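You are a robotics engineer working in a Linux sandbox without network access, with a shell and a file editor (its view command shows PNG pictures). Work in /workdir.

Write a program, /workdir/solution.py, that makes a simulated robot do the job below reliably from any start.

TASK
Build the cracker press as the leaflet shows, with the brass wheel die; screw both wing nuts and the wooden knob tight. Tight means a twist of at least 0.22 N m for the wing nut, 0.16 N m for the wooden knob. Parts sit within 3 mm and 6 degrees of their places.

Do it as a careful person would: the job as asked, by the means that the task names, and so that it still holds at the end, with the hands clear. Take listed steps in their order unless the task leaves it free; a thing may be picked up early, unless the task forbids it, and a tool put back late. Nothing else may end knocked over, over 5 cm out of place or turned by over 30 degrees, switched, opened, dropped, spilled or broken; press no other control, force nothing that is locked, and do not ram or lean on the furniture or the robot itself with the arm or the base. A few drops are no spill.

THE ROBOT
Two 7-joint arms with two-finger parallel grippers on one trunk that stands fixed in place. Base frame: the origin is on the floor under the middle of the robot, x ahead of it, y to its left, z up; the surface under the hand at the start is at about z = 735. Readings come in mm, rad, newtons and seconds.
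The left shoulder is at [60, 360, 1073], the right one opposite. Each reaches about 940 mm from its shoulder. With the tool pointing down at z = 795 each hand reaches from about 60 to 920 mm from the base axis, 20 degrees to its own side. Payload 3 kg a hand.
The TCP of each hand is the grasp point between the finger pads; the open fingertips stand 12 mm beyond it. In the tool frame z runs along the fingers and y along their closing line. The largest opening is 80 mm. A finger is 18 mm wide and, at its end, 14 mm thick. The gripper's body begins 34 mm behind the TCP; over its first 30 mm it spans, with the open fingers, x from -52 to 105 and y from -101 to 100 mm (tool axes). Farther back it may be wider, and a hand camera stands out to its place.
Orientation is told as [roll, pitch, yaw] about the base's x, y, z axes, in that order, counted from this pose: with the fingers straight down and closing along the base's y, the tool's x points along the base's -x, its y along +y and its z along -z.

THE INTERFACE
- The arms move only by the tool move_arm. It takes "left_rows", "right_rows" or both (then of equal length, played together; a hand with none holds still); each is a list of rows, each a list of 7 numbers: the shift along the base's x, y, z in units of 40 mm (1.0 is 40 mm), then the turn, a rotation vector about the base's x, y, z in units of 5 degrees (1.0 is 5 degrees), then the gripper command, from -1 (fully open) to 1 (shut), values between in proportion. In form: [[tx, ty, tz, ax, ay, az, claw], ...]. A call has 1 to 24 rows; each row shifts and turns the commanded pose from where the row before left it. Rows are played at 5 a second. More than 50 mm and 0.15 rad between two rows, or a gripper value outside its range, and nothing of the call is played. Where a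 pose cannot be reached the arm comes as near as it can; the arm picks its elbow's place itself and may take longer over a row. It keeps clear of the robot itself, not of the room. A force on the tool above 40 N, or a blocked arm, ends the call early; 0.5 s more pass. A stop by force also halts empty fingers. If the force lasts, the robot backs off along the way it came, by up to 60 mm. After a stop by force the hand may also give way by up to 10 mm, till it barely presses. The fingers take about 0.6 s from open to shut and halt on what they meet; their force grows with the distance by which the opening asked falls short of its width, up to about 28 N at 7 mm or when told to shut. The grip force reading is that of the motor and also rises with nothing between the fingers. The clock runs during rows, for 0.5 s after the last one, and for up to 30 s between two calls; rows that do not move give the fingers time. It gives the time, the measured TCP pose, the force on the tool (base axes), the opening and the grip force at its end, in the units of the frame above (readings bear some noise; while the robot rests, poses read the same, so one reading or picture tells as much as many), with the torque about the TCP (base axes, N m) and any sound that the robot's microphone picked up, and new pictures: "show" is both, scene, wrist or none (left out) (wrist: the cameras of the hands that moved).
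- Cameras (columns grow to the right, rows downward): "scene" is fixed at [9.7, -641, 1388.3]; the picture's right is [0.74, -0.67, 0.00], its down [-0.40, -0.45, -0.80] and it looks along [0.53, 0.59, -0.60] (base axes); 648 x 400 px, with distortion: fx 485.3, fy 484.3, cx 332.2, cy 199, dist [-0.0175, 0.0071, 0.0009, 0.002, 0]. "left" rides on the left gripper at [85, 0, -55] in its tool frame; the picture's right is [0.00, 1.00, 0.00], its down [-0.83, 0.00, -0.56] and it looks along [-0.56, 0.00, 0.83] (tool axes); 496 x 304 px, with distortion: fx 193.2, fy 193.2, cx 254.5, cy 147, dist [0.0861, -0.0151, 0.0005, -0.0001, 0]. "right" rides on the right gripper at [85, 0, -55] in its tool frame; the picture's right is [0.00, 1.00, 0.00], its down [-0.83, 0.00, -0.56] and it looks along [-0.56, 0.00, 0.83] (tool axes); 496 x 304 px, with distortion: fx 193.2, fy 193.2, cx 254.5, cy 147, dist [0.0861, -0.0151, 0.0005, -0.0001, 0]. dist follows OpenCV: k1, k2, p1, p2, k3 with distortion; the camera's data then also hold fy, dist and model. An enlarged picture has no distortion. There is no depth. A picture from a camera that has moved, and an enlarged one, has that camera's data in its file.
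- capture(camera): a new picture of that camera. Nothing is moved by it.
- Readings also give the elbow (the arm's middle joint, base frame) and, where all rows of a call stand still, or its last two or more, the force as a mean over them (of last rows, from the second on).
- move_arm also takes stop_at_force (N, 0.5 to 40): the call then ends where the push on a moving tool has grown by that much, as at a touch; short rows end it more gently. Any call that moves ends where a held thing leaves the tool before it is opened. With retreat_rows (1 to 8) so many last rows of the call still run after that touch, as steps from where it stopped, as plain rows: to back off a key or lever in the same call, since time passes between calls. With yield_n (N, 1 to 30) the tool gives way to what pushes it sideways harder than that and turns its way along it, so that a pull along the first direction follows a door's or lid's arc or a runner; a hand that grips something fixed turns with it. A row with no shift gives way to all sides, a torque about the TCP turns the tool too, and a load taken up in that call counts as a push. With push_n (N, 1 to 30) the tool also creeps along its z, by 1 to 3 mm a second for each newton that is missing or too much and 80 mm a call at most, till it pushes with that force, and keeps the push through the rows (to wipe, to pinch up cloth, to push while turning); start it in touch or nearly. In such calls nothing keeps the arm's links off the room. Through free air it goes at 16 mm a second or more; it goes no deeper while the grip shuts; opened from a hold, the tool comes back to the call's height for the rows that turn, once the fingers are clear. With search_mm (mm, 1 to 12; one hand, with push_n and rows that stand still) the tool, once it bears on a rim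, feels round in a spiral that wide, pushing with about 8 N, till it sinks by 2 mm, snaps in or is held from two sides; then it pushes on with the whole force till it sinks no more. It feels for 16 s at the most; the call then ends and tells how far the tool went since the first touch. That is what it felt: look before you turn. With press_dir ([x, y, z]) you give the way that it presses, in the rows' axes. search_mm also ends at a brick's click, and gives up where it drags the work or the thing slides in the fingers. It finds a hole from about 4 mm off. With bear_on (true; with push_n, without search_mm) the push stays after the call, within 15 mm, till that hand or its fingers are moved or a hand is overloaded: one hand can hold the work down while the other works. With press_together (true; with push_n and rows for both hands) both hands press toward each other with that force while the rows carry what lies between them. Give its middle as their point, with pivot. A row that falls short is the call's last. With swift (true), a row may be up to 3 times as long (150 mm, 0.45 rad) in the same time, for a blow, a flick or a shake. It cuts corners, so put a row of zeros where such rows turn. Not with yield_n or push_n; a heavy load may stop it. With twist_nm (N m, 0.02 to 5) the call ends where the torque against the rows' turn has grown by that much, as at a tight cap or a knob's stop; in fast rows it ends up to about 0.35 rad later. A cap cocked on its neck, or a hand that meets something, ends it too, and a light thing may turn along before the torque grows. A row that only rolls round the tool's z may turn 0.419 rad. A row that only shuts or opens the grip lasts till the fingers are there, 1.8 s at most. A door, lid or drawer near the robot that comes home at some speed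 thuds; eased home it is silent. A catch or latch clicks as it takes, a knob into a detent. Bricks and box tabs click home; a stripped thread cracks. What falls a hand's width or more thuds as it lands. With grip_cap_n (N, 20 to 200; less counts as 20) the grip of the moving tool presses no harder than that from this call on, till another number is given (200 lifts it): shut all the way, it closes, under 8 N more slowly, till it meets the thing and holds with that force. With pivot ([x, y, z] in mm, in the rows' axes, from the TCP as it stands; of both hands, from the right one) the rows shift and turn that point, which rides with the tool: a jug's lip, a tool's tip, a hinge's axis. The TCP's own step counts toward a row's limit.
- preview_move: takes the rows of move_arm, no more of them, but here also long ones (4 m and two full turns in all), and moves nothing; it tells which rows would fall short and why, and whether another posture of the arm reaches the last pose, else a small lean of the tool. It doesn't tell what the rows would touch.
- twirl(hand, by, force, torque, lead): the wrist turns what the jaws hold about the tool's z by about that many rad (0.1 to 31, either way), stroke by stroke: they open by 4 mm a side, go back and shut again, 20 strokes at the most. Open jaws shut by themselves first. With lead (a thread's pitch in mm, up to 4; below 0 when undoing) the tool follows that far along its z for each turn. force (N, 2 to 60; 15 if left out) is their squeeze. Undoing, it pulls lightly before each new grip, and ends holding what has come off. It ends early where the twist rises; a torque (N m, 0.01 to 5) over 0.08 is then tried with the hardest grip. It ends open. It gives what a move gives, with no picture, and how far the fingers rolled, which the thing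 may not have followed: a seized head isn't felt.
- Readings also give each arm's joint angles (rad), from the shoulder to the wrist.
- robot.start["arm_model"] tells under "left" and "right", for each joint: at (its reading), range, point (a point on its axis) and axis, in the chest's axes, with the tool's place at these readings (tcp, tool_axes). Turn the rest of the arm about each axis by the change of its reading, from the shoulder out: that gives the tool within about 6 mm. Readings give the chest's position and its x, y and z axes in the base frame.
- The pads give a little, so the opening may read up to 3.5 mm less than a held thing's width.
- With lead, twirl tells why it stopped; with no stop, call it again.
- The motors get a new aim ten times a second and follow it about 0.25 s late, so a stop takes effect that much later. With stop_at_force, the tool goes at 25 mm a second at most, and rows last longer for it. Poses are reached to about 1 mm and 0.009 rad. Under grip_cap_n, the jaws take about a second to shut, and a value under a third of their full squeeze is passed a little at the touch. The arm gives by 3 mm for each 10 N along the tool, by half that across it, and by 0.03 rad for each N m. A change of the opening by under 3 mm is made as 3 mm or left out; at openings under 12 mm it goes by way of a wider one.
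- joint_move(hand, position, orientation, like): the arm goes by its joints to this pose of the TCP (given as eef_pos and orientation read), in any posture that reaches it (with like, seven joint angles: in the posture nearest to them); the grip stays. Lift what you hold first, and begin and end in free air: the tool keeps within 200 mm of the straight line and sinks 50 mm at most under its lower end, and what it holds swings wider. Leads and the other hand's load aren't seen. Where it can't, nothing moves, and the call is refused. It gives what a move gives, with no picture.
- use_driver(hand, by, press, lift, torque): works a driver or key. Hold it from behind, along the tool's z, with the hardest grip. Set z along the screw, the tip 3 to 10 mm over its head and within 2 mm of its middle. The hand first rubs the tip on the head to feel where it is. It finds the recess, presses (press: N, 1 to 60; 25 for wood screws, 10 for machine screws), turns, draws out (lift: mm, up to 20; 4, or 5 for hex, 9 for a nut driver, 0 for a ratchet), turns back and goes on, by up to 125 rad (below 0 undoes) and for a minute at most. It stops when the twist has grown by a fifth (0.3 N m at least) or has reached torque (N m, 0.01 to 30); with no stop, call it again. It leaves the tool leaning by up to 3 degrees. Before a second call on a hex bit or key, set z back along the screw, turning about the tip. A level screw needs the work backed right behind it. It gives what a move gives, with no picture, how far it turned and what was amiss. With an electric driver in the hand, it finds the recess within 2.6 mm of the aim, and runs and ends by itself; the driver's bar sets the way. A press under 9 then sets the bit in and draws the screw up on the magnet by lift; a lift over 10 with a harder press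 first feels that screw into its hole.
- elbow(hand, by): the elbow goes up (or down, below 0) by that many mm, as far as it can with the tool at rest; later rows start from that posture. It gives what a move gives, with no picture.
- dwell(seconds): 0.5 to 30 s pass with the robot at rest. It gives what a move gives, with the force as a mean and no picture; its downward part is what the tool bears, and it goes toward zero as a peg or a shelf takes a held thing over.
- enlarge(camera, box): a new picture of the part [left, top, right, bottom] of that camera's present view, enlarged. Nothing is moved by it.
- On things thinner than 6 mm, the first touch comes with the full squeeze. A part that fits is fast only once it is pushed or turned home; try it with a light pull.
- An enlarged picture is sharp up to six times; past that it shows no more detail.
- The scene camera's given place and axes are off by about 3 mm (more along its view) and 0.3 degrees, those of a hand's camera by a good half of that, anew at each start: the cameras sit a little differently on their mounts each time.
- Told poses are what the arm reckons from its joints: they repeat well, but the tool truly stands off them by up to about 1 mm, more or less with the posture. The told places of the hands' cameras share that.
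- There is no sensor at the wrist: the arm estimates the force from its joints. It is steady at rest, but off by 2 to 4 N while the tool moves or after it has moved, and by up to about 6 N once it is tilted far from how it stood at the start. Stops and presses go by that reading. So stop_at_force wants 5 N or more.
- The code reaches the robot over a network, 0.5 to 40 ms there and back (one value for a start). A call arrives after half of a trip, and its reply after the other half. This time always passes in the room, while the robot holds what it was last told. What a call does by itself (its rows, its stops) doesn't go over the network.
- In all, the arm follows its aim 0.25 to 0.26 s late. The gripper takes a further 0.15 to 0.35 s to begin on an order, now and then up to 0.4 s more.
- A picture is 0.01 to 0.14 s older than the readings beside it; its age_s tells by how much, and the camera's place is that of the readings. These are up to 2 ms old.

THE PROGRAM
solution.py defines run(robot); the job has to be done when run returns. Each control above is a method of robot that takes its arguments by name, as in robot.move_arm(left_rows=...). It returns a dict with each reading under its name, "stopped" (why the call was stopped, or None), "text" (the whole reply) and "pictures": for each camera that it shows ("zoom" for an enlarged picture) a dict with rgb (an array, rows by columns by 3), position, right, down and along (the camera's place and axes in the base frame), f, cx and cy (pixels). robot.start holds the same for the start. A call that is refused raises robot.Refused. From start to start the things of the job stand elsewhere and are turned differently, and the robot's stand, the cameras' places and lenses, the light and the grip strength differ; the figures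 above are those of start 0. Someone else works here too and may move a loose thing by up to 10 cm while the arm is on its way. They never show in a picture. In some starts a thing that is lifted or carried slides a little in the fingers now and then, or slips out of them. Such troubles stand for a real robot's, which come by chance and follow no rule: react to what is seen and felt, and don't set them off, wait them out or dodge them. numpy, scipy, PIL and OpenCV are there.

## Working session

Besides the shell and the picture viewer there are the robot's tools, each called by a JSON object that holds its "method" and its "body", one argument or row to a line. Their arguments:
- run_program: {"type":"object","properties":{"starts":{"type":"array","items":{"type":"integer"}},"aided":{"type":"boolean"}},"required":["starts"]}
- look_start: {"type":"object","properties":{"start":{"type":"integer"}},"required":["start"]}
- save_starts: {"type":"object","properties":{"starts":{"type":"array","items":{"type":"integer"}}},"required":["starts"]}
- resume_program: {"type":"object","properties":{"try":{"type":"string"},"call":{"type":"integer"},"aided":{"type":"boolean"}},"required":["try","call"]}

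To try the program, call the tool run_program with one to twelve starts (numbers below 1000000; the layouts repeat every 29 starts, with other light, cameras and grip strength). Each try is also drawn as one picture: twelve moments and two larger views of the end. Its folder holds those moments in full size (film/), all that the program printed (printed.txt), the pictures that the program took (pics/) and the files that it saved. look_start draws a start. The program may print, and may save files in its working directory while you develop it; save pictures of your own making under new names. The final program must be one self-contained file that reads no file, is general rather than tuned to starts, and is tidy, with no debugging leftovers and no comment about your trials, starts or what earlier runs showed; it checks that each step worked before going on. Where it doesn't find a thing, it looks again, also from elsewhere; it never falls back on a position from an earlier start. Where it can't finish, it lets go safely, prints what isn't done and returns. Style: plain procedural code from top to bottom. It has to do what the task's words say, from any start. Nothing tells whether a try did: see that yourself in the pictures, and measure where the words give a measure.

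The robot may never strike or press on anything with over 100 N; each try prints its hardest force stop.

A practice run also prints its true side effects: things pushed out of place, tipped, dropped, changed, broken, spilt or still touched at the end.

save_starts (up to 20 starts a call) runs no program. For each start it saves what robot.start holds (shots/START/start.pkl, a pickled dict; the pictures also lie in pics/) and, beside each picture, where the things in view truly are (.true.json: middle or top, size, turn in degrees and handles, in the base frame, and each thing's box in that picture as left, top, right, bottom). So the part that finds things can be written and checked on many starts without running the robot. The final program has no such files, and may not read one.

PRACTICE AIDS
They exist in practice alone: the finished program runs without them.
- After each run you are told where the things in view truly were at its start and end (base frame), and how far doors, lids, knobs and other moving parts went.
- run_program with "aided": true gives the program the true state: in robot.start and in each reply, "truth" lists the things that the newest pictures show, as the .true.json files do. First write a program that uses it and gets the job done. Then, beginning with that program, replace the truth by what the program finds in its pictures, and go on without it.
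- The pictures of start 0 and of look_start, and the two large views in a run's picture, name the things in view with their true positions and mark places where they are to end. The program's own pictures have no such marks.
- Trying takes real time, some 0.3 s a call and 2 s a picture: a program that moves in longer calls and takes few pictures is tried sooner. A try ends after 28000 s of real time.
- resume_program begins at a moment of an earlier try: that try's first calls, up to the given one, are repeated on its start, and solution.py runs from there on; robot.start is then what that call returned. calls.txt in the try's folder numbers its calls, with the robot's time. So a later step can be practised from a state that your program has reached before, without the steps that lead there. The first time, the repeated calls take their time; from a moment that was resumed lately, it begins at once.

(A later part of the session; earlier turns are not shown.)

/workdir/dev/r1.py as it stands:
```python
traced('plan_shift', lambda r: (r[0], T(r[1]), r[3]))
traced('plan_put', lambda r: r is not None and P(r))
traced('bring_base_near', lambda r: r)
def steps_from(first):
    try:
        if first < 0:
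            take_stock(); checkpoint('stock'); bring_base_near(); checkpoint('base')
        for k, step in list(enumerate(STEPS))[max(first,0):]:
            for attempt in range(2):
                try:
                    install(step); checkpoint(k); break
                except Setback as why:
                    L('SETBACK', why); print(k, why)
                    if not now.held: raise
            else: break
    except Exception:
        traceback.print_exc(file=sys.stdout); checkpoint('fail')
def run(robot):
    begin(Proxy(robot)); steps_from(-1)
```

```bash
cd /workdir/runs && echo "--- 12"; grep -n -B9 -A4 "blocked" 016_start12/log.txt | cut -c1-190 | head -30; tail -12 016_start12/log.txt | cut -c1-260; echo "--- 16"; tail -8 016_start16/log.txt | cut -c1-260; echo "--- 2"; tail -9 016_start2/log.txt | cut -c1-190; echo '--- 0'; tail -9 016_start0/log.txt | cut -c1-190; grep -h "search_mm" 016_*/log.txt | cut -c1-250
```

```text
--- 12
101-[58 107s] fit#40 black spacer [23] (876.2 339.4 733.6 h0.0 t0.0) moved [ 1. -0. -1.] s0.84 err [ 0.2 -0.6 -1.4] yaw 150 tilt 0
102-[58 107s] fit#41 black spacer [23] (875.4 339.4 734.4 h0.0 t0.0) moved [-0.8  0.  -0.6] s0.80 err [-0.6 -0.6 -0.6] yaw 150 tilt 0
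103-[59 108s]    mv l 3 (875.3 339.2 799.3 y-0.3 t15.9) w32.0 F [ 0.7  0.3 -0.9] Mz0.07 q7 -2   
104-[60 110s]    mv l 5 (875.6 339.7 777.5 y0.3 t15.9) w32.0 F [ 0.9  2.3 -1.5] Mz0.07 q7 -1 {'stop_at_force': 7.0}  
105-[61 111s]    mv l 1 (875.6 339.8 777.5 y0.3 t15.9) w17.2 F [ 0.9  2.4 -1.4] Mz0.07 q7 -1   
106-[62 113s]    mv l 5 (875.4 339.8 807.4 y0.3 t15.9) w17.2 F [0.7 1.6 0.8] Mz-0.18 q7 -1   
107-[63 113s] fit#42 black spacer [24] (875.8 339.8 763.9 h0.3 t0.1) moved [-0.6  0.1  0.8] s0.93 err [-0.2 -0.2 -1.1] yaw 150 tilt 0
108-[63 113s] plan_put left -> (792.5 152.5 735.0 h45.0 t0.0) cpu 0.4
109-[64 116s]    mv l 13 (791.5 152.5 944.6 y44.9 t16.0) w17.2 F [ 0.2 -0.4 -0.7] Mz-0.03 q7 63   
110:[65 120s]    mv l 14 (792.2 152.9 808.9 y44.9 t16.1) w17.2 F [ 0.   0.7 -0.7] Mz-0.26 q7 65  STOP the arm was blocked; the commanded pose is now the measured one 
111:[65 120s] SETBACK the left hand was stopped: stopped in row 13 (left hand): the arm was blocked; the commanded pose is now the measured one
112-[66 125s]    mv l 24 (653.7 66.7 985.2 y-84.3 t15.8) w16.8 F [ 1.5  1.8 -0.4] Mz-0.09 q7 -67   
113-[67 127s]    mv l 7 (606.8 37.2 999.4 y-127.9 t15.8) w16.8 F [1.6 2.  1.3] Mz-0.19 q7 -103   
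114-[68 127s] fit#43 base [25] (676.9 38.3 734.3 h152.1 t0.0) moved [ 1.  -1.2 -0.8] s0.78 err [-1.1  1.3 -0.2] yaw 152 tilt 0
115-[68 127s] fit#44 base [25] (676.9 38.4 734.9 h151.9 t0.0) moved [-0.  -0.1 -0.1] s0.77 err [-1.1  1.4  0.4] yaw 152 tilt 0
[245 366s]    mv l 12 (758.7 353.6 914.0 y-92.5 t2.3) w64.8 F [ 0.6  0.4 -1.3] Mz-0.07 q7 -91   
[246 366s] fit#193 top plate [97] (758.6 353.0 747.0 h87.5 t0.9) moved [-0.   0.9  1.3] s0.90 err [-1.4 -0.9 -2. ] yaw 87 tilt 0
[247 369s]    mv l 9 (759.2 353.1 798.2 y-92.5 t2.3) w64.8 F [1.2 1.4 1.1] Mz-0.05 q7 -92   
[248 369s] fit#194 top plate [97, 98] (758.9 353.3 747.6 h87.5 t0.6) moved [0.2 0.6 1.9] s0.91 err [-1.1 -0.7 -1.4] yaw 87 tilt 0
[248 369s] fit#195 top plate [98] (758.9 353.3 747.7 h87.5 t0.3) moved [ 0.  -0.   0.1] s0.95 err [-1.  -0.6 -1.3] yaw 87 tilt 0
[249 370s]    mv l 3 (759.0 353.7 777.4 y-92.5 t1.0) w64.8 F [0.8 1.9 1.2] Mz0.13 q7 -91   
[250 371s]    mv l 3 (759.5 353.8 764.8 y-92.6 t0.4) w64.8 F [-1.7  3.3  0.2] Mz0.12 q7 -91 {'stop_at_force': 7.0}  
[251 373s]    mv l 1 (759.4 353.9 764.8 y-92.6 t0.4) w52.0 F [-1.6  3.   0. ] Mz0.13 q7 -91   
[252 374s]    mv l 5 (758.8 353.8 794.3 y-92.6 t0.4) w52.0 F [-0.4  2.1 -3.3] Mz-0.17 q7 -91   
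[253 378s]    mv l 17 (669.7 3.6 993.8 y-102.6 t0.4) w40.4 F [0.5 1.  0.1] Mz-0.13 q7 -68  STOP the held thing left the tool; the commanded pose is now the measured o 
[253 378s] SETBACK the top plate slipped out of the fingers
[253 378s] ==== checkpoint fail real 738
--- 16
[163 241s] fit#121 plunger [66] (570.2 -290.4 741.1 h62.4 t0.0) moved [ 0.3 -0.   0.1] s0.77 err [-0.8 -0.4  0.1] yaw 61 tilt 0
[164 242s]    mv r 3 (570.2 -290.8 899.5 y61.9 t0.2) w22.1 F [-0.9  0.6 -0.4] Mz0.10 q7 -53   
[165 244s]    mv r 9 (570.3 -290.5 855.9 y62.2 t0.3) w22.1 F [0.  1.4 2.7] Mz0.18 q7 -52 {'stop_at_force': 7.0}  
[166 245s]    mv r 1 (570.4 -290.4 857.0 y62.2 t0.2) w9.9 F [0.3 1.3 3.5] Mz0.20 q7 -52   
[167 247s]    mv r 5 (569.8 -290.4 886.7 y62.2 t0.3) w6.8 F [ 0.7  1.2 -1. ] Mz-0.05 q7 -53   
[168 248s]    mv r 19 (570.0 -290.7 942.3 y62.2 t0.3) w0.0 F [-0.3  1.6 -0.2] Mz-0.12 q7 -54  STOP the held thing left the tool; the commanded pose is now the measured o 
[168 248s] SETBACK the plunger slipped out of the fingers
[168 248s] ==== checkpoint fail real 445
--- 2
[80 143s] fit#61 white spacer [31] (753.6 93.3 741.0 h-0.0 t0.0) moved [ 0.8 -0.4  0. ] s0.84 err [0.6 0.3 0. ] yaw -88 tilt 0
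[80 143s] fit#62 white spacer [31] (812.5 95.7 742.0 h0.0 t0.0) moved [-0.6  1.8  1. ] s0.76 err [-0.5  0.7  1. ] yaw -88 tilt 0
[80 143s] fit#63 white spacer [31] (813.9 95.3 741.1 h0.0 t0.0) moved [ 1.4 -0.5  0.1] s0.75 err [0.9 0.3 0.1] yaw -88 tilt 0
[81 145s]    mv l 8 (622.0 100.0 802.0 y-64.9 t0.3) w69.9 F [ 1.2  0.8 -0.2] Mz-0.10 q7 -40   
[82 145s] fit#64 dish [31, 32] (622.7 100.1 745.0 h-0.0 t0.0) moved [ 0.3 -0.2 -1.1] s0.39 err [-33.3   5.1   4. ] yaw -88 tilt 0
[82 145s] fit#65 dish [31, 32] (623.0 99.3 741.0 h-0.0 t0.0) moved [ 0.3 -0.8 -0. ] s0.35 err [-33.    4.3  -0. ] yaw -88 tilt 0
[82 145s] fit#66 dish [32] (622.1 98.8 741.2 h-0.0 t0.0) moved [-1.  -0.5  0.3] s0.06 err [-33.9   3.8   0.2] yaw -88 tilt 0
[82 145s] SETBACK the dish is not where it was
[82 145s] ==== checkpoint fail real 271
--- 0
[249 370s]    mv l 12 (543.1 -107.0 994.1 y-82.8 t0.2) w51.8 F [ 0.4  0.  -2.7] Mz0.27 q7 -32   
[250 370s] fit#191 base [99] (538.2 -71.3 735.3 h22.1 t0.0) moved [0.4 0.5 0.1] s0.79 err [0.2 0.7 0.8] yaw -158 tilt 0
[250 370s] fit#192 base [99] (538.2 -71.3 735.1 h22.1 t0.0) moved [ 0.  -0.   0.1] s0.80 err [0.2 0.7 0.6] yaw -158 tilt 0
[252 373s]    mv l 12 (506.4 -86.6 994.4 y-157.4 t0.1) w51.8 F [-0.5  0.2 -3.3] Mz0.31 q7 -103   
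[253 373s] fit#193 base [99, 100, 101] (538.1 -71.3 736.8 h22.1 t0.0) moved [0.3 0.5 1.6] s0.74 err [0.1 0.7 2.3] yaw -158 tilt 0
[253 373s] fit#194 base [99, 100, 101] (538.2 -71.3 735.1 h22.1 t0.0) moved [0.  0.  0.1] s0.71 err [0.2 0.7 0.6] yaw -158 tilt 0
[255 373s] fit#195 top plate [101, 103] (506.1 -86.4 977.4 h22.6 t0.4) moved [ 0. -0. -0.] s0.89 err [ 1.1 -0.5  0.4] yaw -157 tilt 1
[255 373s] fit#196 plunger [99, 100, 101, 102] (537.9 -72.9 817.0 h112.4 t0.0) moved [0. 0. 0.] s0.00 err [-1.1  0.1 -0. ] yaw -67 tilt 0
[255 373s] SETBACK the plunger is not to be seen
```

View /workdir/runs/016_start12/film.png

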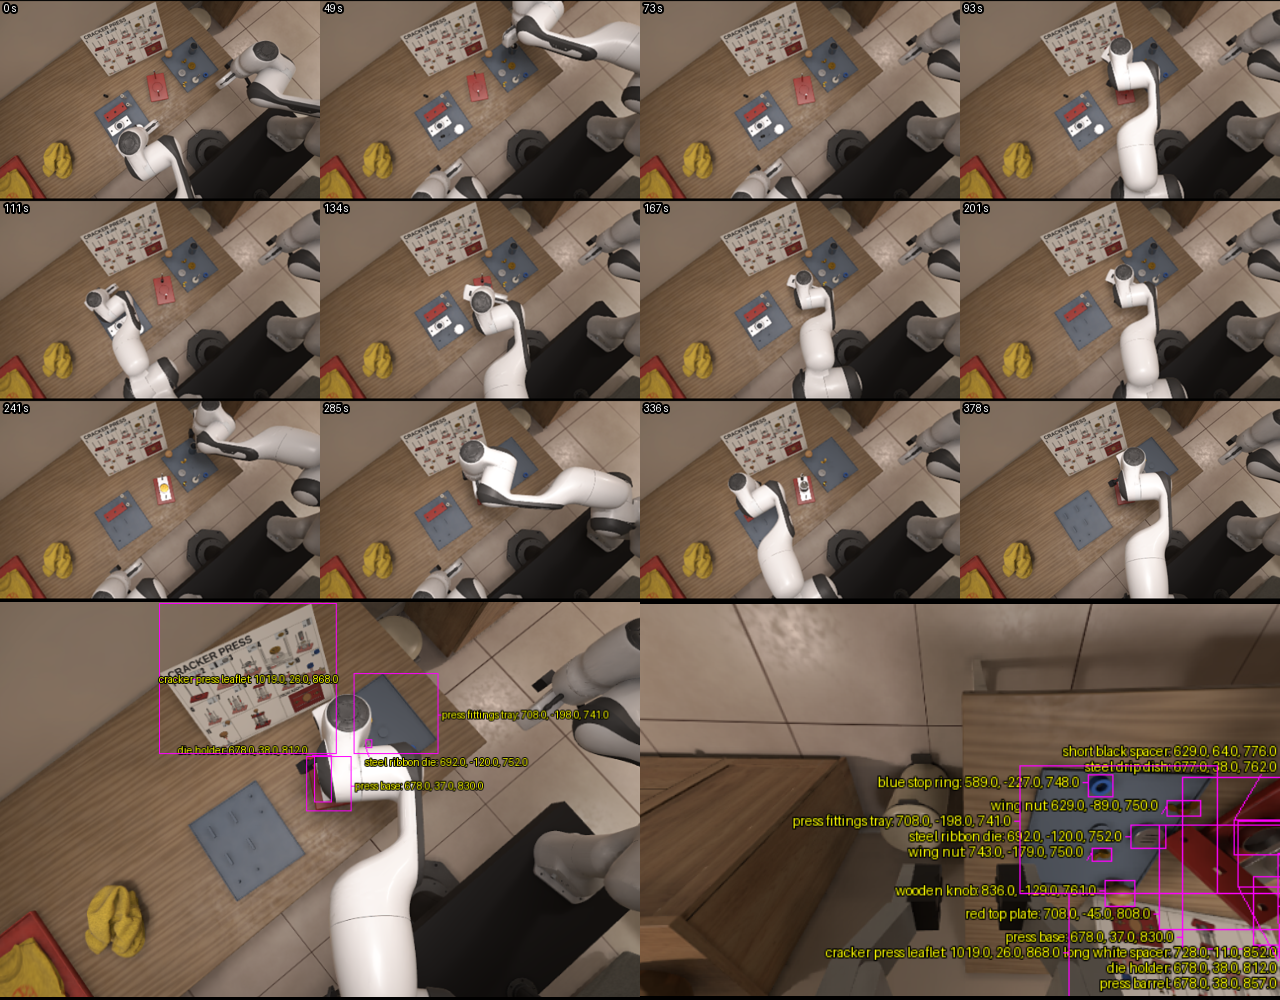

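```bash
cd /workdir/dev && wc -l p*.py hook.py r1.py && cat p1_shapes.py p2_vision.py
```

```text
  232 p1_shapes.py
  270 p2_vision.py
  212 p3_motion.py
  122 p4_look.py
   87 p5_take.py
  131 p6_build.py
  163 p7_shift.py
   38 p9_job.py
   26 plan.py
   60 hook.py
   19 r1.py
 1360 total
"""Builds the cracker press in the order of its leaflet. Lengths are in mm; poses are 4 x 4 matrices."""
from types import SimpleNamespace

import cv2
import numpy as np
from scipy.spatial import cKDTree
from scipy.spatial.transform import Rotation

cv2.setNumThreads(1)

TABLE = 735.0
TRAY_FLOOR = 6.0
POST_X, POST_TOP = 56.0, 191.0
HANDS = ('left', 'right')

now = SimpleNamespace()  # the robot, its last reading and what is known of the things


# ---------------------------------------------------------------- poses

def shift(x=0.0, y=0.0, z=0.0):
    pose = np.eye(4)
    pose[:3, 3] = x, y, z
    return pose


def turn(axis, degrees):
    c, s = np.cos(np.radians(degrees)), np.sin(np.radians(degrees))
    i, j = {'x': (1, 2), 'y': (2, 0), 'z': (0, 1)}[axis]
    pose = np.eye(4)
    pose[i, i], pose[i, j], pose[j, i], pose[j, j] = c, -s, s, c
    return pose


def inverse(pose):
    back = np.eye(4)
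    back[:3, :3] = pose[:3, :3].T
    back[:3, 3] = -pose[:3, :3].T @ pose[:3, 3]
    return back


def apply(pose, points):
    return np.asarray(points, float) @ pose[:3, :3].T + pose[:3, 3]


def unit(vectors):
    return vectors / np.maximum(np.linalg.norm(vectors, axis=-1, keepdims=True), 1e-9)


def wrap(degrees, period=360.0):
    return (degrees + period / 2) % period - period / 2


def heading(pose):
    return np.degrees(np.arctan2(pose[1, 0], pose[0, 0]))


def tilt(pose):
    return np.degrees(np.arccos(np.clip(pose[2, 2], -1, 1)))


def apart(a, b):
    """The level distance between two poses."""
    return np.linalg.norm(a[:2, 3] - b[:2, 3])


DOWN = turn('y', 180)


# ---------------------------------------------------------------- shapes of the things

def block(x0, x1, y0, y1, z0, z1, frame=np.eye(4)):
    middle = shift((x0 + x1) / 2, (y0 + y1) / 2, (z0 + z1) / 2)
    return False, frame @ middle, np.abs([x1 - x0, y1 - y0, z1 - z0]) / 2


def cylinder(r, z0, z1, x=0.0, y=0.0, frame=np.eye(4)):
    return True, frame @ shift(x, y, (z0 + z1) / 2), np.array([r, r, (z1 - z0) / 2])


def line(a, b, spacing=2.0):
    """Points along an edge, each followed by the edge's direction."""
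    a, b = np.array(a, float), np.array(b, float)
    n = max(2, int(np.linalg.norm(b - a) / spacing))
    points = a + (np.arange(n)[:, None] + 0.5) / n * (b - a)
    return np.hstack([points, np.tile(unit(b - a), (n, 1))])


def chain(corners, spacing=2.0):
    return np.vstack([line(a, b, spacing) for a, b in zip(corners, corners[1:])])


def rectangle(x, y, z, spacing=4.0):
    return chain([(x, y, z), (-x, y, z), (-x, -y, z), (x, -y, z), (x, y, z)], spacing)


def circle(r, z, x=0.0, n=48):
    a = np.arange(n) * 2 * np.pi / n
    return np.column_stack([x + r * np.cos(a), r * np.sin(a), np.full(n, z), -np.sin(a), np.cos(a), np.zeros(n)])


def skin(solid, spacing):
    """Points all over the surface of a solid."""
    is_round, frame, half = solid
    x, y, z = (np.linspace(-h, h, 2 + int(2 * h / spacing)) for h in half)
    if is_round:
        rings = [(half[0], h) for h in z] + [(r, h) for r in x[(x > 0) & (x < half[0])] for h in z[[0, -1]]]
        points = np.vstack([circle(r, h, n=max(8, int(2 * np.pi * r / spacing)))[:, :3] for r, h in rings])
    else:
        points = np.stack(np.meshgrid(x, y, z), -1).reshape(-1, 3)
        points = points[(np.abs(points) > half - 1e-6).any(1)]
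    return apply(frame, points)


def shape(solids, edges, tubes, colour, face, period=0, spacing=5.0, yaws=None):
    """A thing's model. Solids hide and obstruct; edges and the flanks of tubes (r, z0, z1, x) are matched in
    pictures; face holds points of the thing's colour; period is its symmetry about z (0: round), and yaws the range
    of headings in which it is sought."""
    return dict(solids=solids, edges=np.vstack(edges), tubes=tubes, colour=colour, face=np.vstack(face)[:, :3],
                period=period, yaws=yaws or (0, period), skin=np.vstack([skin(s, spacing) for s in solids]))


def tube(r, bore, height, colour):
    core = [line((0, 0, 0), (0, 0, height), 3)] if colour == 'black' else []
    return shape([cylinder(r, 0, height)], [circle(r - 0.25, height), circle(bore, height, n=32), circle(r, 0)],
                 [(r, 0, height, 0)], colour, [circle((r + bore) / 2, height, n=16)] + core)


def disc(colour):
    return shape([cylinder(24, 0, 10)], [circle(23.6, 10, n=64), circle(24, 0.4, n=32)], (), colour,
                 [circle(20, 10, n=16)])


def tray(fittings):
    rims = [block(-125, 125, 136 * s, 140 * s, 0, 12) for s in (-1, 1)]
    rims += [block(121 * s, 125 * s, -140, 140, 0, 12) for s in (-1, 1)]
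    return shape(rims + fittings, [rectangle(125, 140, 12, 10), rectangle(125, 140, 0, 10)], (), 'slate',
                 [rectangle(110, 125, 6, 20)], 360, 6, (-135, -45))


def wing(side):
    outline = [(8.5, 2.8), (15.2, 6.2), (18.8, 14), (17, 21), (11, 21), (7.3, 12)]
    return np.vstack([chain([(side * x, y, z) for x, z in outline], 1.5) for y in (-2, 2)])


SIDES = (-1, 1)
SHEET = turn('y', 26.8)
SHAPES = {
    'base': shape([block(-84.8, 84.8, -54.7, 54.7, 0, 15), cylinder(32.5, 15, 22)]
                  + [cylinder(r, 15, z, s * POST_X) for r, z in ((3.8, POST_TOP - 3), (3, POST_TOP)) for s in SIDES],
                  [rectangle(84.8, 54.7, 15, 8), rectangle(85, 55, 1.3, 12)]
                  + [circle(2.9, POST_TOP, s * POST_X, 24) for s in SIDES],
                  [(r, z0, z1, s * POST_X) for r, z0, z1 in ((3.73, 22, 160), (3.94, 165, 187)) for s in SIDES], 'red',
                  [rectangle(77, 47, 15, 12), rectangle(40, 38, 15, 12)], 180),
    'dish': shape([cylinder(27.3, 0, 18), cylinder(28.5, 12, 18)],
                  [circle(28.5, 18, n=64), circle(27, 18, n=32), circle(27.3, 0, n=32)], (), 'steel',
                  [circle(20, 18, n=12), circle(8, 18, n=4)]),
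    'black spacer': tube(8.95, 5.15, 46, 'black'),
    'white spacer': tube(8.95, 5.15, 90, 'white'),
    'holder': shape([block(-70, 70, -28.6, 28.6, 0, 8), cylinder(28.7, 8, 25)],
                    [rectangle(70, 28.6, 8), rectangle(70, 28.6, 0, 8), circle(28.7, 25), circle(25.9, 25)]
                    + [circle(4.8, 8, s * POST_X, 20) for s in SIDES], (), 'steel',
                    [line((42 * s, -22, 8), (42 * s, 22, 8), 6) for s in SIDES], 180),
    'die': disc('brass'),
    'spare die': disc('steel'),
    'barrel': tube(24, 21, 80, 'steel'),
    'plunger': shape([cylinder(20, 0, 14), block(-4.75, 4.75, -4.75, 4.75, 14, 128), cylinder(3.8, 128, 140)],
                     [circle(19.7, 14), circle(20, 0, n=24), rectangle(4.75, 4.75, 128, 1.5), circle(3.6, 139, n=16)]
                     + [line((4.75 * a, 4.75 * b, 14), (4.75 * a, 4.75 * b, 128), 6) for a in SIDES for b in SIDES],
                     [(3.7, 128, 139, 0)], 'white', [circle(14, 14, n=16)], 90),
    'top plate': shape([block(-70, 70, -26, 26, 0, 12)],
                       [rectangle(70, 26, 12), rectangle(70, 26, 0, 6), rectangle(5.5, 5.5, 12, 2)]
                       + [circle(5, 12, s * POST_X, 16) for s in SIDES], (), 'red',
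                       [rectangle(64, 19, 12, 10)], 180),
    'nut': shape([cylinder(8.3, 0, 12)] + [block(8 * s, 17 * s, -2, 2, 7, 21) for s in SIDES],
                 [circle(8.3, 12, n=24), circle(8.3, 0, n=24), wing(-1), wing(1)], [(8.3, 0, 12, 0)], 'brass',
                 [line((10 * s, 0, 8), (15 * s, 0, 18), 3) for s in SIDES] + [circle(6.5, 9, n=6)], 180, 3),
    'ring': tube(15, 7.8, 14, 'blue'),
    'knob': shape([cylinder(11, 0, 18), cylinder(21, 19, 38)], [circle(11, 0, n=24)], [(11, 0, 16, 0)], 'beech',
                  [circle(16, 39, n=12), circle(6, 41, n=4)]),
    'left tray': tray([block(x - 4, x + 4, y - 20, y + 20, 6, 14) for x in (-75, 5) for y in (-20, 80)]
                      + [cylinder(3.5, 6, 24, x, -95) for x in (-85, -20)]),
    'right tray': tray([cylinder(16, 6, 12, x, -20) for x in (-78, 0)]),
    'leaflet': shape([block(0, 1, -210, 210, 0, 297, SHEET)],
                     [chain(apply(SHEET, [(0, 210, 297), (0, 210, 0), (0, -210, 0), (0, -210, 297)]), 8)], (),
                     'white', [apply(SHEET, line((0, -200, 4), (0, 200, 4), 10)[:, :3])], 360, 12, (-45, 45)),
}
KNOB_HEAD = np.array([(21, 19), (24, 24), (24, 32), (20, 38), (10, 41)])


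def fingers(opening):
    """The solids of both fingers in the tool's frame."""
    solids = []
    for s in SIDES:
        face = shift(y=s * opening / 2)
        solids += [block(-9, 9, 0, 14 * s, -5, 12.5, face), block(-10.5, 10.5, 10 * s, 24 * s, -34, -22, face),
                   block(-10, 10, -3.5, 3.5, -21, 0, face @ shift(0, 11.5 * s, -4) @ turn('x', 27 * s))]
    return solids


def finger_shape(opening):
    ridges = [((8.2, 2, 9.9), (8.2, 13, 9.9)), ((-9.3, 0.4, -2.9), (-9.3, 0.4, 1.6)),
              ((8.7, 14.4, -2.4), (8.7, 14.4, 8.6)), ((8.7, 9.6, -2.4), (8.7, 9.6, 8.6)),
              ((8.7, 15.5, -5.4), (9.7, 21.5, -15.4)), ((7.7, 9.8, -4.4), (-8.3, 9.8, -4.4))]
    edges = [line(*[(x, s * (opening / 2 + y), z) for x, y, z in ends], 0.7) for ends in ridges for s in SIDES]
    return dict(solids=[], edges=np.vstack(edges), tubes=())


def placed(solids, pose):
    return [(is_round, pose @ frame, half) for is_round, frame, half in solids]


def solids_of(things):
    return [solid for thing in things for solid in placed(SHAPES[thing['kind']]['solids'], thing['pose'])]


def points_of(things):
    return np.vstack([np.zeros((0, 3))] + [apply(thing['pose'], SHAPES[thing['kind']]['skin']) for thing in things])


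def height_of(kind):
    return SHAPES[kind]['skin'][:, 2].max()


def middle(kind, pose):
    return apply(pose, (0, 0, height_of(kind) / 2))


def resting(kind, lean, floor):
    """The pose of a thing that is tipped by lean about its x, with its middle over the origin, on a floor."""
    pose = turn('x', lean) @ shift(z=-height_of(kind) / 2)
    return shift(z=floor - apply(pose, SHAPES[kind]['skin'])[:, 2].min()) @ pose

# ---------------------------------------------------------------- pictures

WOOD = np.array([1.22, 1.0, 0.8])
# Each colour's range of warmth, of yellowness and of brightness, with the table's wood at 0.4, 0 and 1.
COLOURS = {'red': ((0.35, 9), (-9, -0.3), (0, 9)), 'brass': ((0.3, 9), (0.32, 9), (0, 9)),
           'beech': ((0.6, 0.95), (0.03, 0.22), (0.5, 9)), 'blue': ((-9, -0.45), (-9, 9), (0, 9)),
           'slate': ((-0.3, -0.07), (-0.1, 0.1), (0, 9)), 'black': ((-0.1, 0.4), (-0.1, 0.1), (0, 0.55)),
           'white': ((0.0, 0.28), (-0.1, 0.1), (1.1, 9)), 'steel': ((0.02, 0.25), (-0.1, 0.1), (0, 9))}
CELL = 2.5
ON_SUPPORTS = ('die', 'spare die', 'holder', 'top plate')
WORK_AREA = (290, 960, -560, 520)


def make_view(picture, camera, screen, wood):
    """A picture without distortion or colour cast (wood is the table's colour in it), with its gradients, its camera
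    and a mask of the pixels that none of the solids in screen covers."""
    rows, columns = picture['rgb'].shape[:2]
    lens = np.array([[picture['f'], 0, picture['cx']], [0, picture.get('fy', picture['f']), picture['cy']], [0, 0, 1]])
    bend = np.array(picture.get('dist', np.zeros(5)), float)
    source = cv2.initUndistortRectifyMap(lens, bend, None, lens, (columns, rows), cv2.CV_32FC2)[0]
    rgb = cv2.GaussianBlur(pick(picture['rgb'].astype(np.float32), source), (0, 0), 0.9) * np.float32(WOOD / wood)
    clear = ((source > 2) & (source < (columns - 3, rows - 3))).all(2).astype(np.uint8)
    view = dict(rgb=rgb, clear=clear, matrix=lens @ inverse(camera)[:3], eye=camera[:3, 3], f=lens[0, 0],
                dx=cv2.Sobel(rgb, -1, 1, 0) / 8, dy=cv2.Sobel(rgb, -1, 0, 1) / 8)
    for is_round, frame, half in screen:
        corners = project(view, skin((is_round, frame, half + 1), 8))[0]
        cv2.fillConvexPoly(clear, cv2.convexHull(np.clip(corners, -1e4, 1e4).round().astype(np.int32)), 0)
    return view


def project(view, points):
    """The pixels of points, and their depths."""
    q = points @ view['matrix'][:, :3].T + view['matrix'][:, 3]
    return q[..., :2] / np.maximum(q[..., 2:], 1e-3), q[..., 2]


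def pick(image, pixels):
    pixels = pixels.astype(np.float32)
    return cv2.remap(image, pixels[..., 0], pixels[..., 1], cv2.INTER_LINEAR, borderMode=cv2.BORDER_REPLICATE)


def ramp(x, low, high):
    return np.clip((x - low) / (high - low), 0, 1)


def likeness(rgb, colour):
    """How well pixels match a named colour, from 0 to 1."""
    r, g, b = (np.log(rgb[..., i] + 0.04) for i in range(3))
    match = 1.0
    for value, (low, high), soft in zip((r - b, 2 * g - r - b, rgb.mean(-1)), COLOURS[colour], (0.12, 0.15, 0.3)):
        match = match * ramp(value, low - soft, low) * ramp(value, high + soft, high)
    return match


def hidden(points, eye, solids, slack):
    """Which points lie behind or in one of the solids, each grown by slack."""
    behind = np.zeros(len(points), bool)
    for is_round, frame, half in solids:
        half = half + slack
        start = (points - frame[:3, 3]) @ frame[:3, :3]
        ray = (eye - points) @ frame[:3, :3] + 1e-9
        low, high = (-half - start) / ray, (half - start) / ray
        enter, leave = np.minimum(low, high), np.maximum(low, high)
        if is_round:
            a, b = (ray[:, :2] ** 2).sum(1), (ray[:, :2] * start[:, :2]).sum(1)
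            root = np.sqrt(np.maximum(b * b - a * ((start[:, :2] ** 2).sum(1) - half[0] ** 2), 0))
            enter[:, :2], leave[:, :2] = ((-b - root) / a)[:, None], ((-b + root) / a)[:, None]
        behind |= np.maximum(enter.max(1), 0) < np.minimum(leave.min(1), 1)
    return behind


def in_sight(view, points, others):
    pixels, depth = project(view, points)
    rows, columns = view['clear'].shape
    u, v = np.clip(pixels.round(), 0, (columns - 1, rows - 1)).astype(int).T
    seen = (depth > 20) & (view['clear'][v, u] > 0)
    seen[seen] = ~hidden(points[seen], view['eye'], others, 1.0)
    return seen


def outline(model, eye):
    """The edge points of a model that an eye can see, with their directions, all in the model's frame."""
    edges = [model['edges']]
    for r, z0, z1, x in model['tubes']:
        away = np.hypot(eye[0] - x, eye[1])
        if away > 1.5 * r:
            for a in np.arctan2(eye[1], eye[0] - x) + np.arccos(r / away) * np.array(SIDES):
                foot = (x + r * np.cos(a), r * np.sin(a))
                edges.append(line((*foot, z0), (*foot, z1), max(1.2, (z1 - z0) / 24)))
    edges = np.vstack(edges)
    edges = edges[~hidden(edges[:, :3], eye, model['solids'], -0.35)]
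    if model is SHAPES['knob']:
        rims = np.array([circle(r, z, n=64) for r, z in KNOB_HEAD])
        sight = unit(rims[1, :, :3] - eye)
        outward = np.cross(sight, rims[1, :, 3:])
        outward *= np.sign((outward * (rims[1, :, :3] - (0, 0, 28))).sum(1, keepdims=True))
        outermost = ((rims[..., :3] - eye) * outward).sum(2).argmax(0)
        edges = np.vstack([edges, rims[outermost, np.arange(64)]])
    return edges


def seen_outline(model, pose, view, others):
    edges = outline(model, apply(inverse(pose), view['eye']))
    return edges[in_sight(view, apply(pose, edges[:, :3]), others)]


def nearest_edges(view, points, directions, reach):
    """For each point the picture's edge across it: its way in the picture, how far off it is (mm), its strength."""
    pixels, depth = project(view, points)
    along = unit(project(view, points + 0.1 * directions)[0] - pixels)
    across = along[:, ::-1] * (1, -1)
    scale = view['f'] / depth
    span = np.maximum(reach * scale, 1.5)[:, None]
    steps = np.linspace(-1, 1, 2 * int(np.clip(span.max(), 4, 30)) + 1)
    probes = pixels[:, None] + (span * steps)[..., None] * across[:, None]
    dx, dy = (sum(pick(view[key], probes + k * along[:, None]) for k in (-1.5, 0, 1.5)) / 3 for key in ('dx', 'dy'))
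    normal, lengthwise = (np.linalg.norm(dx * v[:, :1, None] + dy * v[:, 1:, None], axis=2) for v in (across, along))
    strength = np.maximum(normal - lengthwise, 0)
    inner = strength[:, 1:-1]
    peaks = (inner >= strength[:, :-2]) & (inner > strength[:, 2:])
    merit = peaks * inner / (inner + 0.06) * np.exp(-1.5 * steps[1:-1] ** 2)
    best, rows = merit.argmax(1) + 1, np.arange(len(points))
    before, top, after = (strength[rows, best + k] for k in (-1, 0, 1))
    between = np.clip((after - before) / (2 * np.maximum(2 * top - before - after, 1e-6)), -0.5, 0.5)
    offset = (steps[best] + between * (steps[1] - steps[0])) * span[:, 0] / scale
    slope = across @ view['matrix'][:2, :3] - (across * pixels).sum(1, keepdims=True) * view['matrix'][2, :3]
    return slope / view['f'], offset, ramp(top, 0.012, 0.06) * (merit.max(1) > 0), 1 / scale


def fit(model, pose, views, freedom, reach, others=(), axes=None, pivot=None):
    """Moves a model until its edges lie on those of the views. Freedom is the expected error of the first pose: three
    shifts (mm) and three turns (degrees) in axes, about pivot. Gives the pose and a score from 0 to 1."""
    axes = np.eye(3) if axes is None else axes[:3, :3]
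    pivot = pose[:3, 3] if pivot is None else np.array(pivot, float)
    spread = np.maximum(np.array(freedom, float), 1e-3) * np.repeat([1, np.pi / 180], 3)
    state, first, score = np.zeros(6), pose, 0.0
    for k, span in enumerate(np.r_[np.geomspace(reach, 0.8, 6), 0.8, 0.8]):
        if k % 3 == 0:
            edges = [seen_outline(model, pose, view, list(others)) for view in views]
        if sum(map(len, edges)) < 12:
            return first, 0.0
        rows = []
        for view, seen in zip(views, edges):
            if len(seen):
                points = apply(pose, seen[:, :3])
                slope, offset, strength, grain = nearest_edges(view, points, seen[:, 3:] @ pose[:3, :3].T, span)
                lever = np.cross(points - pivot - axes @ state[:3], slope)
                rows.append(np.column_stack([slope @ axes, lever @ axes, offset, strength, grain]))
        rows = np.vstack(rows)
        jacobian, (offset, strength, grain) = rows[:, :6], rows[:, 6:].T
        score = np.mean(strength * np.exp(-(offset / np.hypot(0.6, grain)) ** 2))
        noise, step = np.hypot(0.25 * span, 0.6 * grain), np.zeros(6)
        for _ in range(4):
            weight = strength / (1 + ((offset - jacobian @ step) / (1.5 * noise)) ** 2) / noise ** 2 * 30 / len(rows)
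            step = np.linalg.solve(jacobian.T * weight @ jacobian + np.diag(spread ** -2),
                                   jacobian.T * weight @ offset - state / spread ** 2)
        state += step
        motion = shift(*pivot + axes @ state[:3])
        motion[:3, :3] = Rotation.from_rotvec(axes @ state[3:]).as_matrix()
        pose = motion @ shift(*-pivot) @ first
    return pose, score


def colour_match(model, pose, views, others=()):
    """How well the places of a model's face have its colour in the views, from 0 to 1."""
    points, found = apply(pose, model['face']), []
    for view in views:
        seen = points[in_sight(view, points, list(others))]
        if len(seen):
            found.append(likeness(pick(view['rgb'], project(view, seen)[0][None])[0], model['colour']))
    return np.concatenate(found).mean() if found else 0.0


def from_above(views, height, colour, area):
    """The views laid on a level plane and averaged: maps of a colour and of the edges' directions (angle doubled)."""
    x, y = np.meshgrid(np.arange(*area[:2], CELL), np.arange(*area[2:], CELL), indexing='ij')
    cells = np.stack([x, y, np.full_like(x, height)], -1).astype(np.float32)
    maps, total = 0.0, 0.05
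    for view in views:
        pixels, depth = project(view, cells)
        pixels = np.clip(pixels, -9, 9999)
        clear = cv2.erode(pick(view['clear'], pixels), np.ones((3, 3), np.uint8)) * (depth > 20)
        weight = clear * np.minimum(view['f'] * CELL / np.maximum(depth, 20), 1.5) ** 3
        rgb = pick(view['rgb'], pixels)
        gx, gy = cv2.Sobel(rgb, -1, 0, 1) / 8, cv2.Sobel(rgb, -1, 1, 0) / 8
        energy = (gx * gx + gy * gy).sum(2) + 0.004
        layers = [likeness(rgb, colour), (gx * gx - gy * gy).sum(2) / energy, (2 * gx * gy).sum(2) / energy]
        maps, total = maps + weight * np.array(layers), total + weight
    return cells, (maps / total).astype(np.float32)


def stencil(points, values):
    """Values at level places as a square kernel of map cells."""
    cells = np.round(points[:, :2] / CELL).astype(int)
    n = np.abs(cells).max()
    kernel = np.zeros((2 * n + 1, 2 * n + 1), np.float32)
    np.add.at(kernel, tuple((cells + n).T), values / len(points))
    return kernel


def candidates(model, rest, views, area, taken, count):
    """The poses, away from the points taken, where the views look most like the top of a model that rests so."""
    face = apply(rest, model['face'])
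    edges = outline(model, inverse(rest)[:3, :3] @ (0, 0, 2000))
    points, directions = apply(rest, edges[:, :3]), edges[:, 3:] @ rest[:3, :3].T
    height = np.median(face[:, 2])
    near = (np.abs(points[:, 2] - height) < 9) & (np.abs(directions[:, 2]) < 0.5)
    points, normals = points[near], np.arctan2(directions[near, 0], -directions[near, 1])
    cells, (colour, *field) = from_above(views, height, model['colour'], area)
    first, last = model['yaws'] if tilt(rest) < 45 or tilt(rest) > 135 else (0, 360)
    yaws = np.arange(first, last + 1, np.clip(400 / np.abs(points[:, :2]).max(), 2, 30))
    scores = []
    for yaw in yaws:
        doubled = 2 * (normals + np.radians(yaw))
        edge = sum(cv2.filter2D(layer, -1, stencil(apply(turn('z', yaw), points), part(doubled)))
                   for layer, part in zip(field, (np.cos, np.sin)))
        tint = cv2.filter2D(colour, -1, stencil(apply(turn('z', yaw), face), np.ones(len(face))))
        scores.append(tint * (np.maximum(edge, 0) + (0.02 if model['colour'] in ('steel', 'white') else 0.3)))
    best, found = np.max(scores, 0), []
    if len(taken):
        best[cKDTree(taken[:, :2]).query(cells[..., :2], distance_upper_bound=8)[0] < 8] = 0
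    for _ in range(count):
        i, j = np.unravel_index(best.argmax(), best.shape)
        if best[i, j] > 0.02:
            found.append(shift(*cells[i, j, :2]) @ turn('z', yaws[np.argmax([s[i, j] for s in scores])]) @ rest)
        best[np.hypot(*(cells[..., :2] - cells[i, j, :2]).T).T < 0.7 * np.abs(points[:, :2]).max() + 8] = 0
    return found


def freedom_of(kind, pose, slack):
    """How far a resting thing's pose may be off, in its level axes, if its place is known to within slack."""
    lying = tilt(pose) > 45
    sway = 5 if kind in ('holder', 'top plate') else 0
    return [slack, slack, min(slack, 5), sway, 12 if lying else sway, 2 * slack * (lying or SHAPES[kind]['period'] > 0)]


def floor_at(point):
    """The height of the table, or of a tray's floor, under a point."""
    inside = [np.abs(apply(inverse(thing['pose']), point)[:2]) < (125, 140)
              for thing in now.things if 'tray' in thing['kind']]
    return TABLE + TRAY_FLOOR * any(map(all, inside))


def match(kind, pose, views, slack, others):
    """Fits a resting thing to the views, on the floor if it is near it. Gives its pose and a score from edges and
    colour."""
    model = SHAPES[kind]
    freedom = freedom_of(kind, pose, slack)
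    pose, score = fit(model, pose, views, freedom, slack, others, turn('z', heading(pose)), middle(kind, pose))
    points = apply(pose, model['skin'])
    lowest = points[points[:, 2].argmin()]
    drop = pose[2, 3] - TABLE if 'tray' in kind else lowest[2] - floor_at(lowest)
    if -13 < drop < 5 and score > 0.25 and kind not in ON_SUPPORTS:
        pose, freedom[2] = shift(z=-drop) @ pose, 0.3
        pose, score = fit(model, pose, views, freedom, 3, others, turn('z', heading(pose)), middle(kind, pose))
    return pose, score * colour_match(model, pose, views, others)


def find(kind, rests, views, area, known):
    """The best pose for a kind of thing that is none of the known things, with its score."""
    others = solids_of(known)
    taken = points_of([thing for thing in known if ('tray' in thing['kind']) == ('tray' in kind)])
    lists = [candidates(SHAPES[kind], rest, views, area, taken, 12) for rest in rests]
    best = None, 0.0
    for rank in range(12):
        if rank < 4 or best[1] < 0.45:
            found = [match(kind, poses[rank], views, 6, others) for poses in lists if rank < len(poses)]
            best = max([best] + found, key=lambda result: result[1])
    return best
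```

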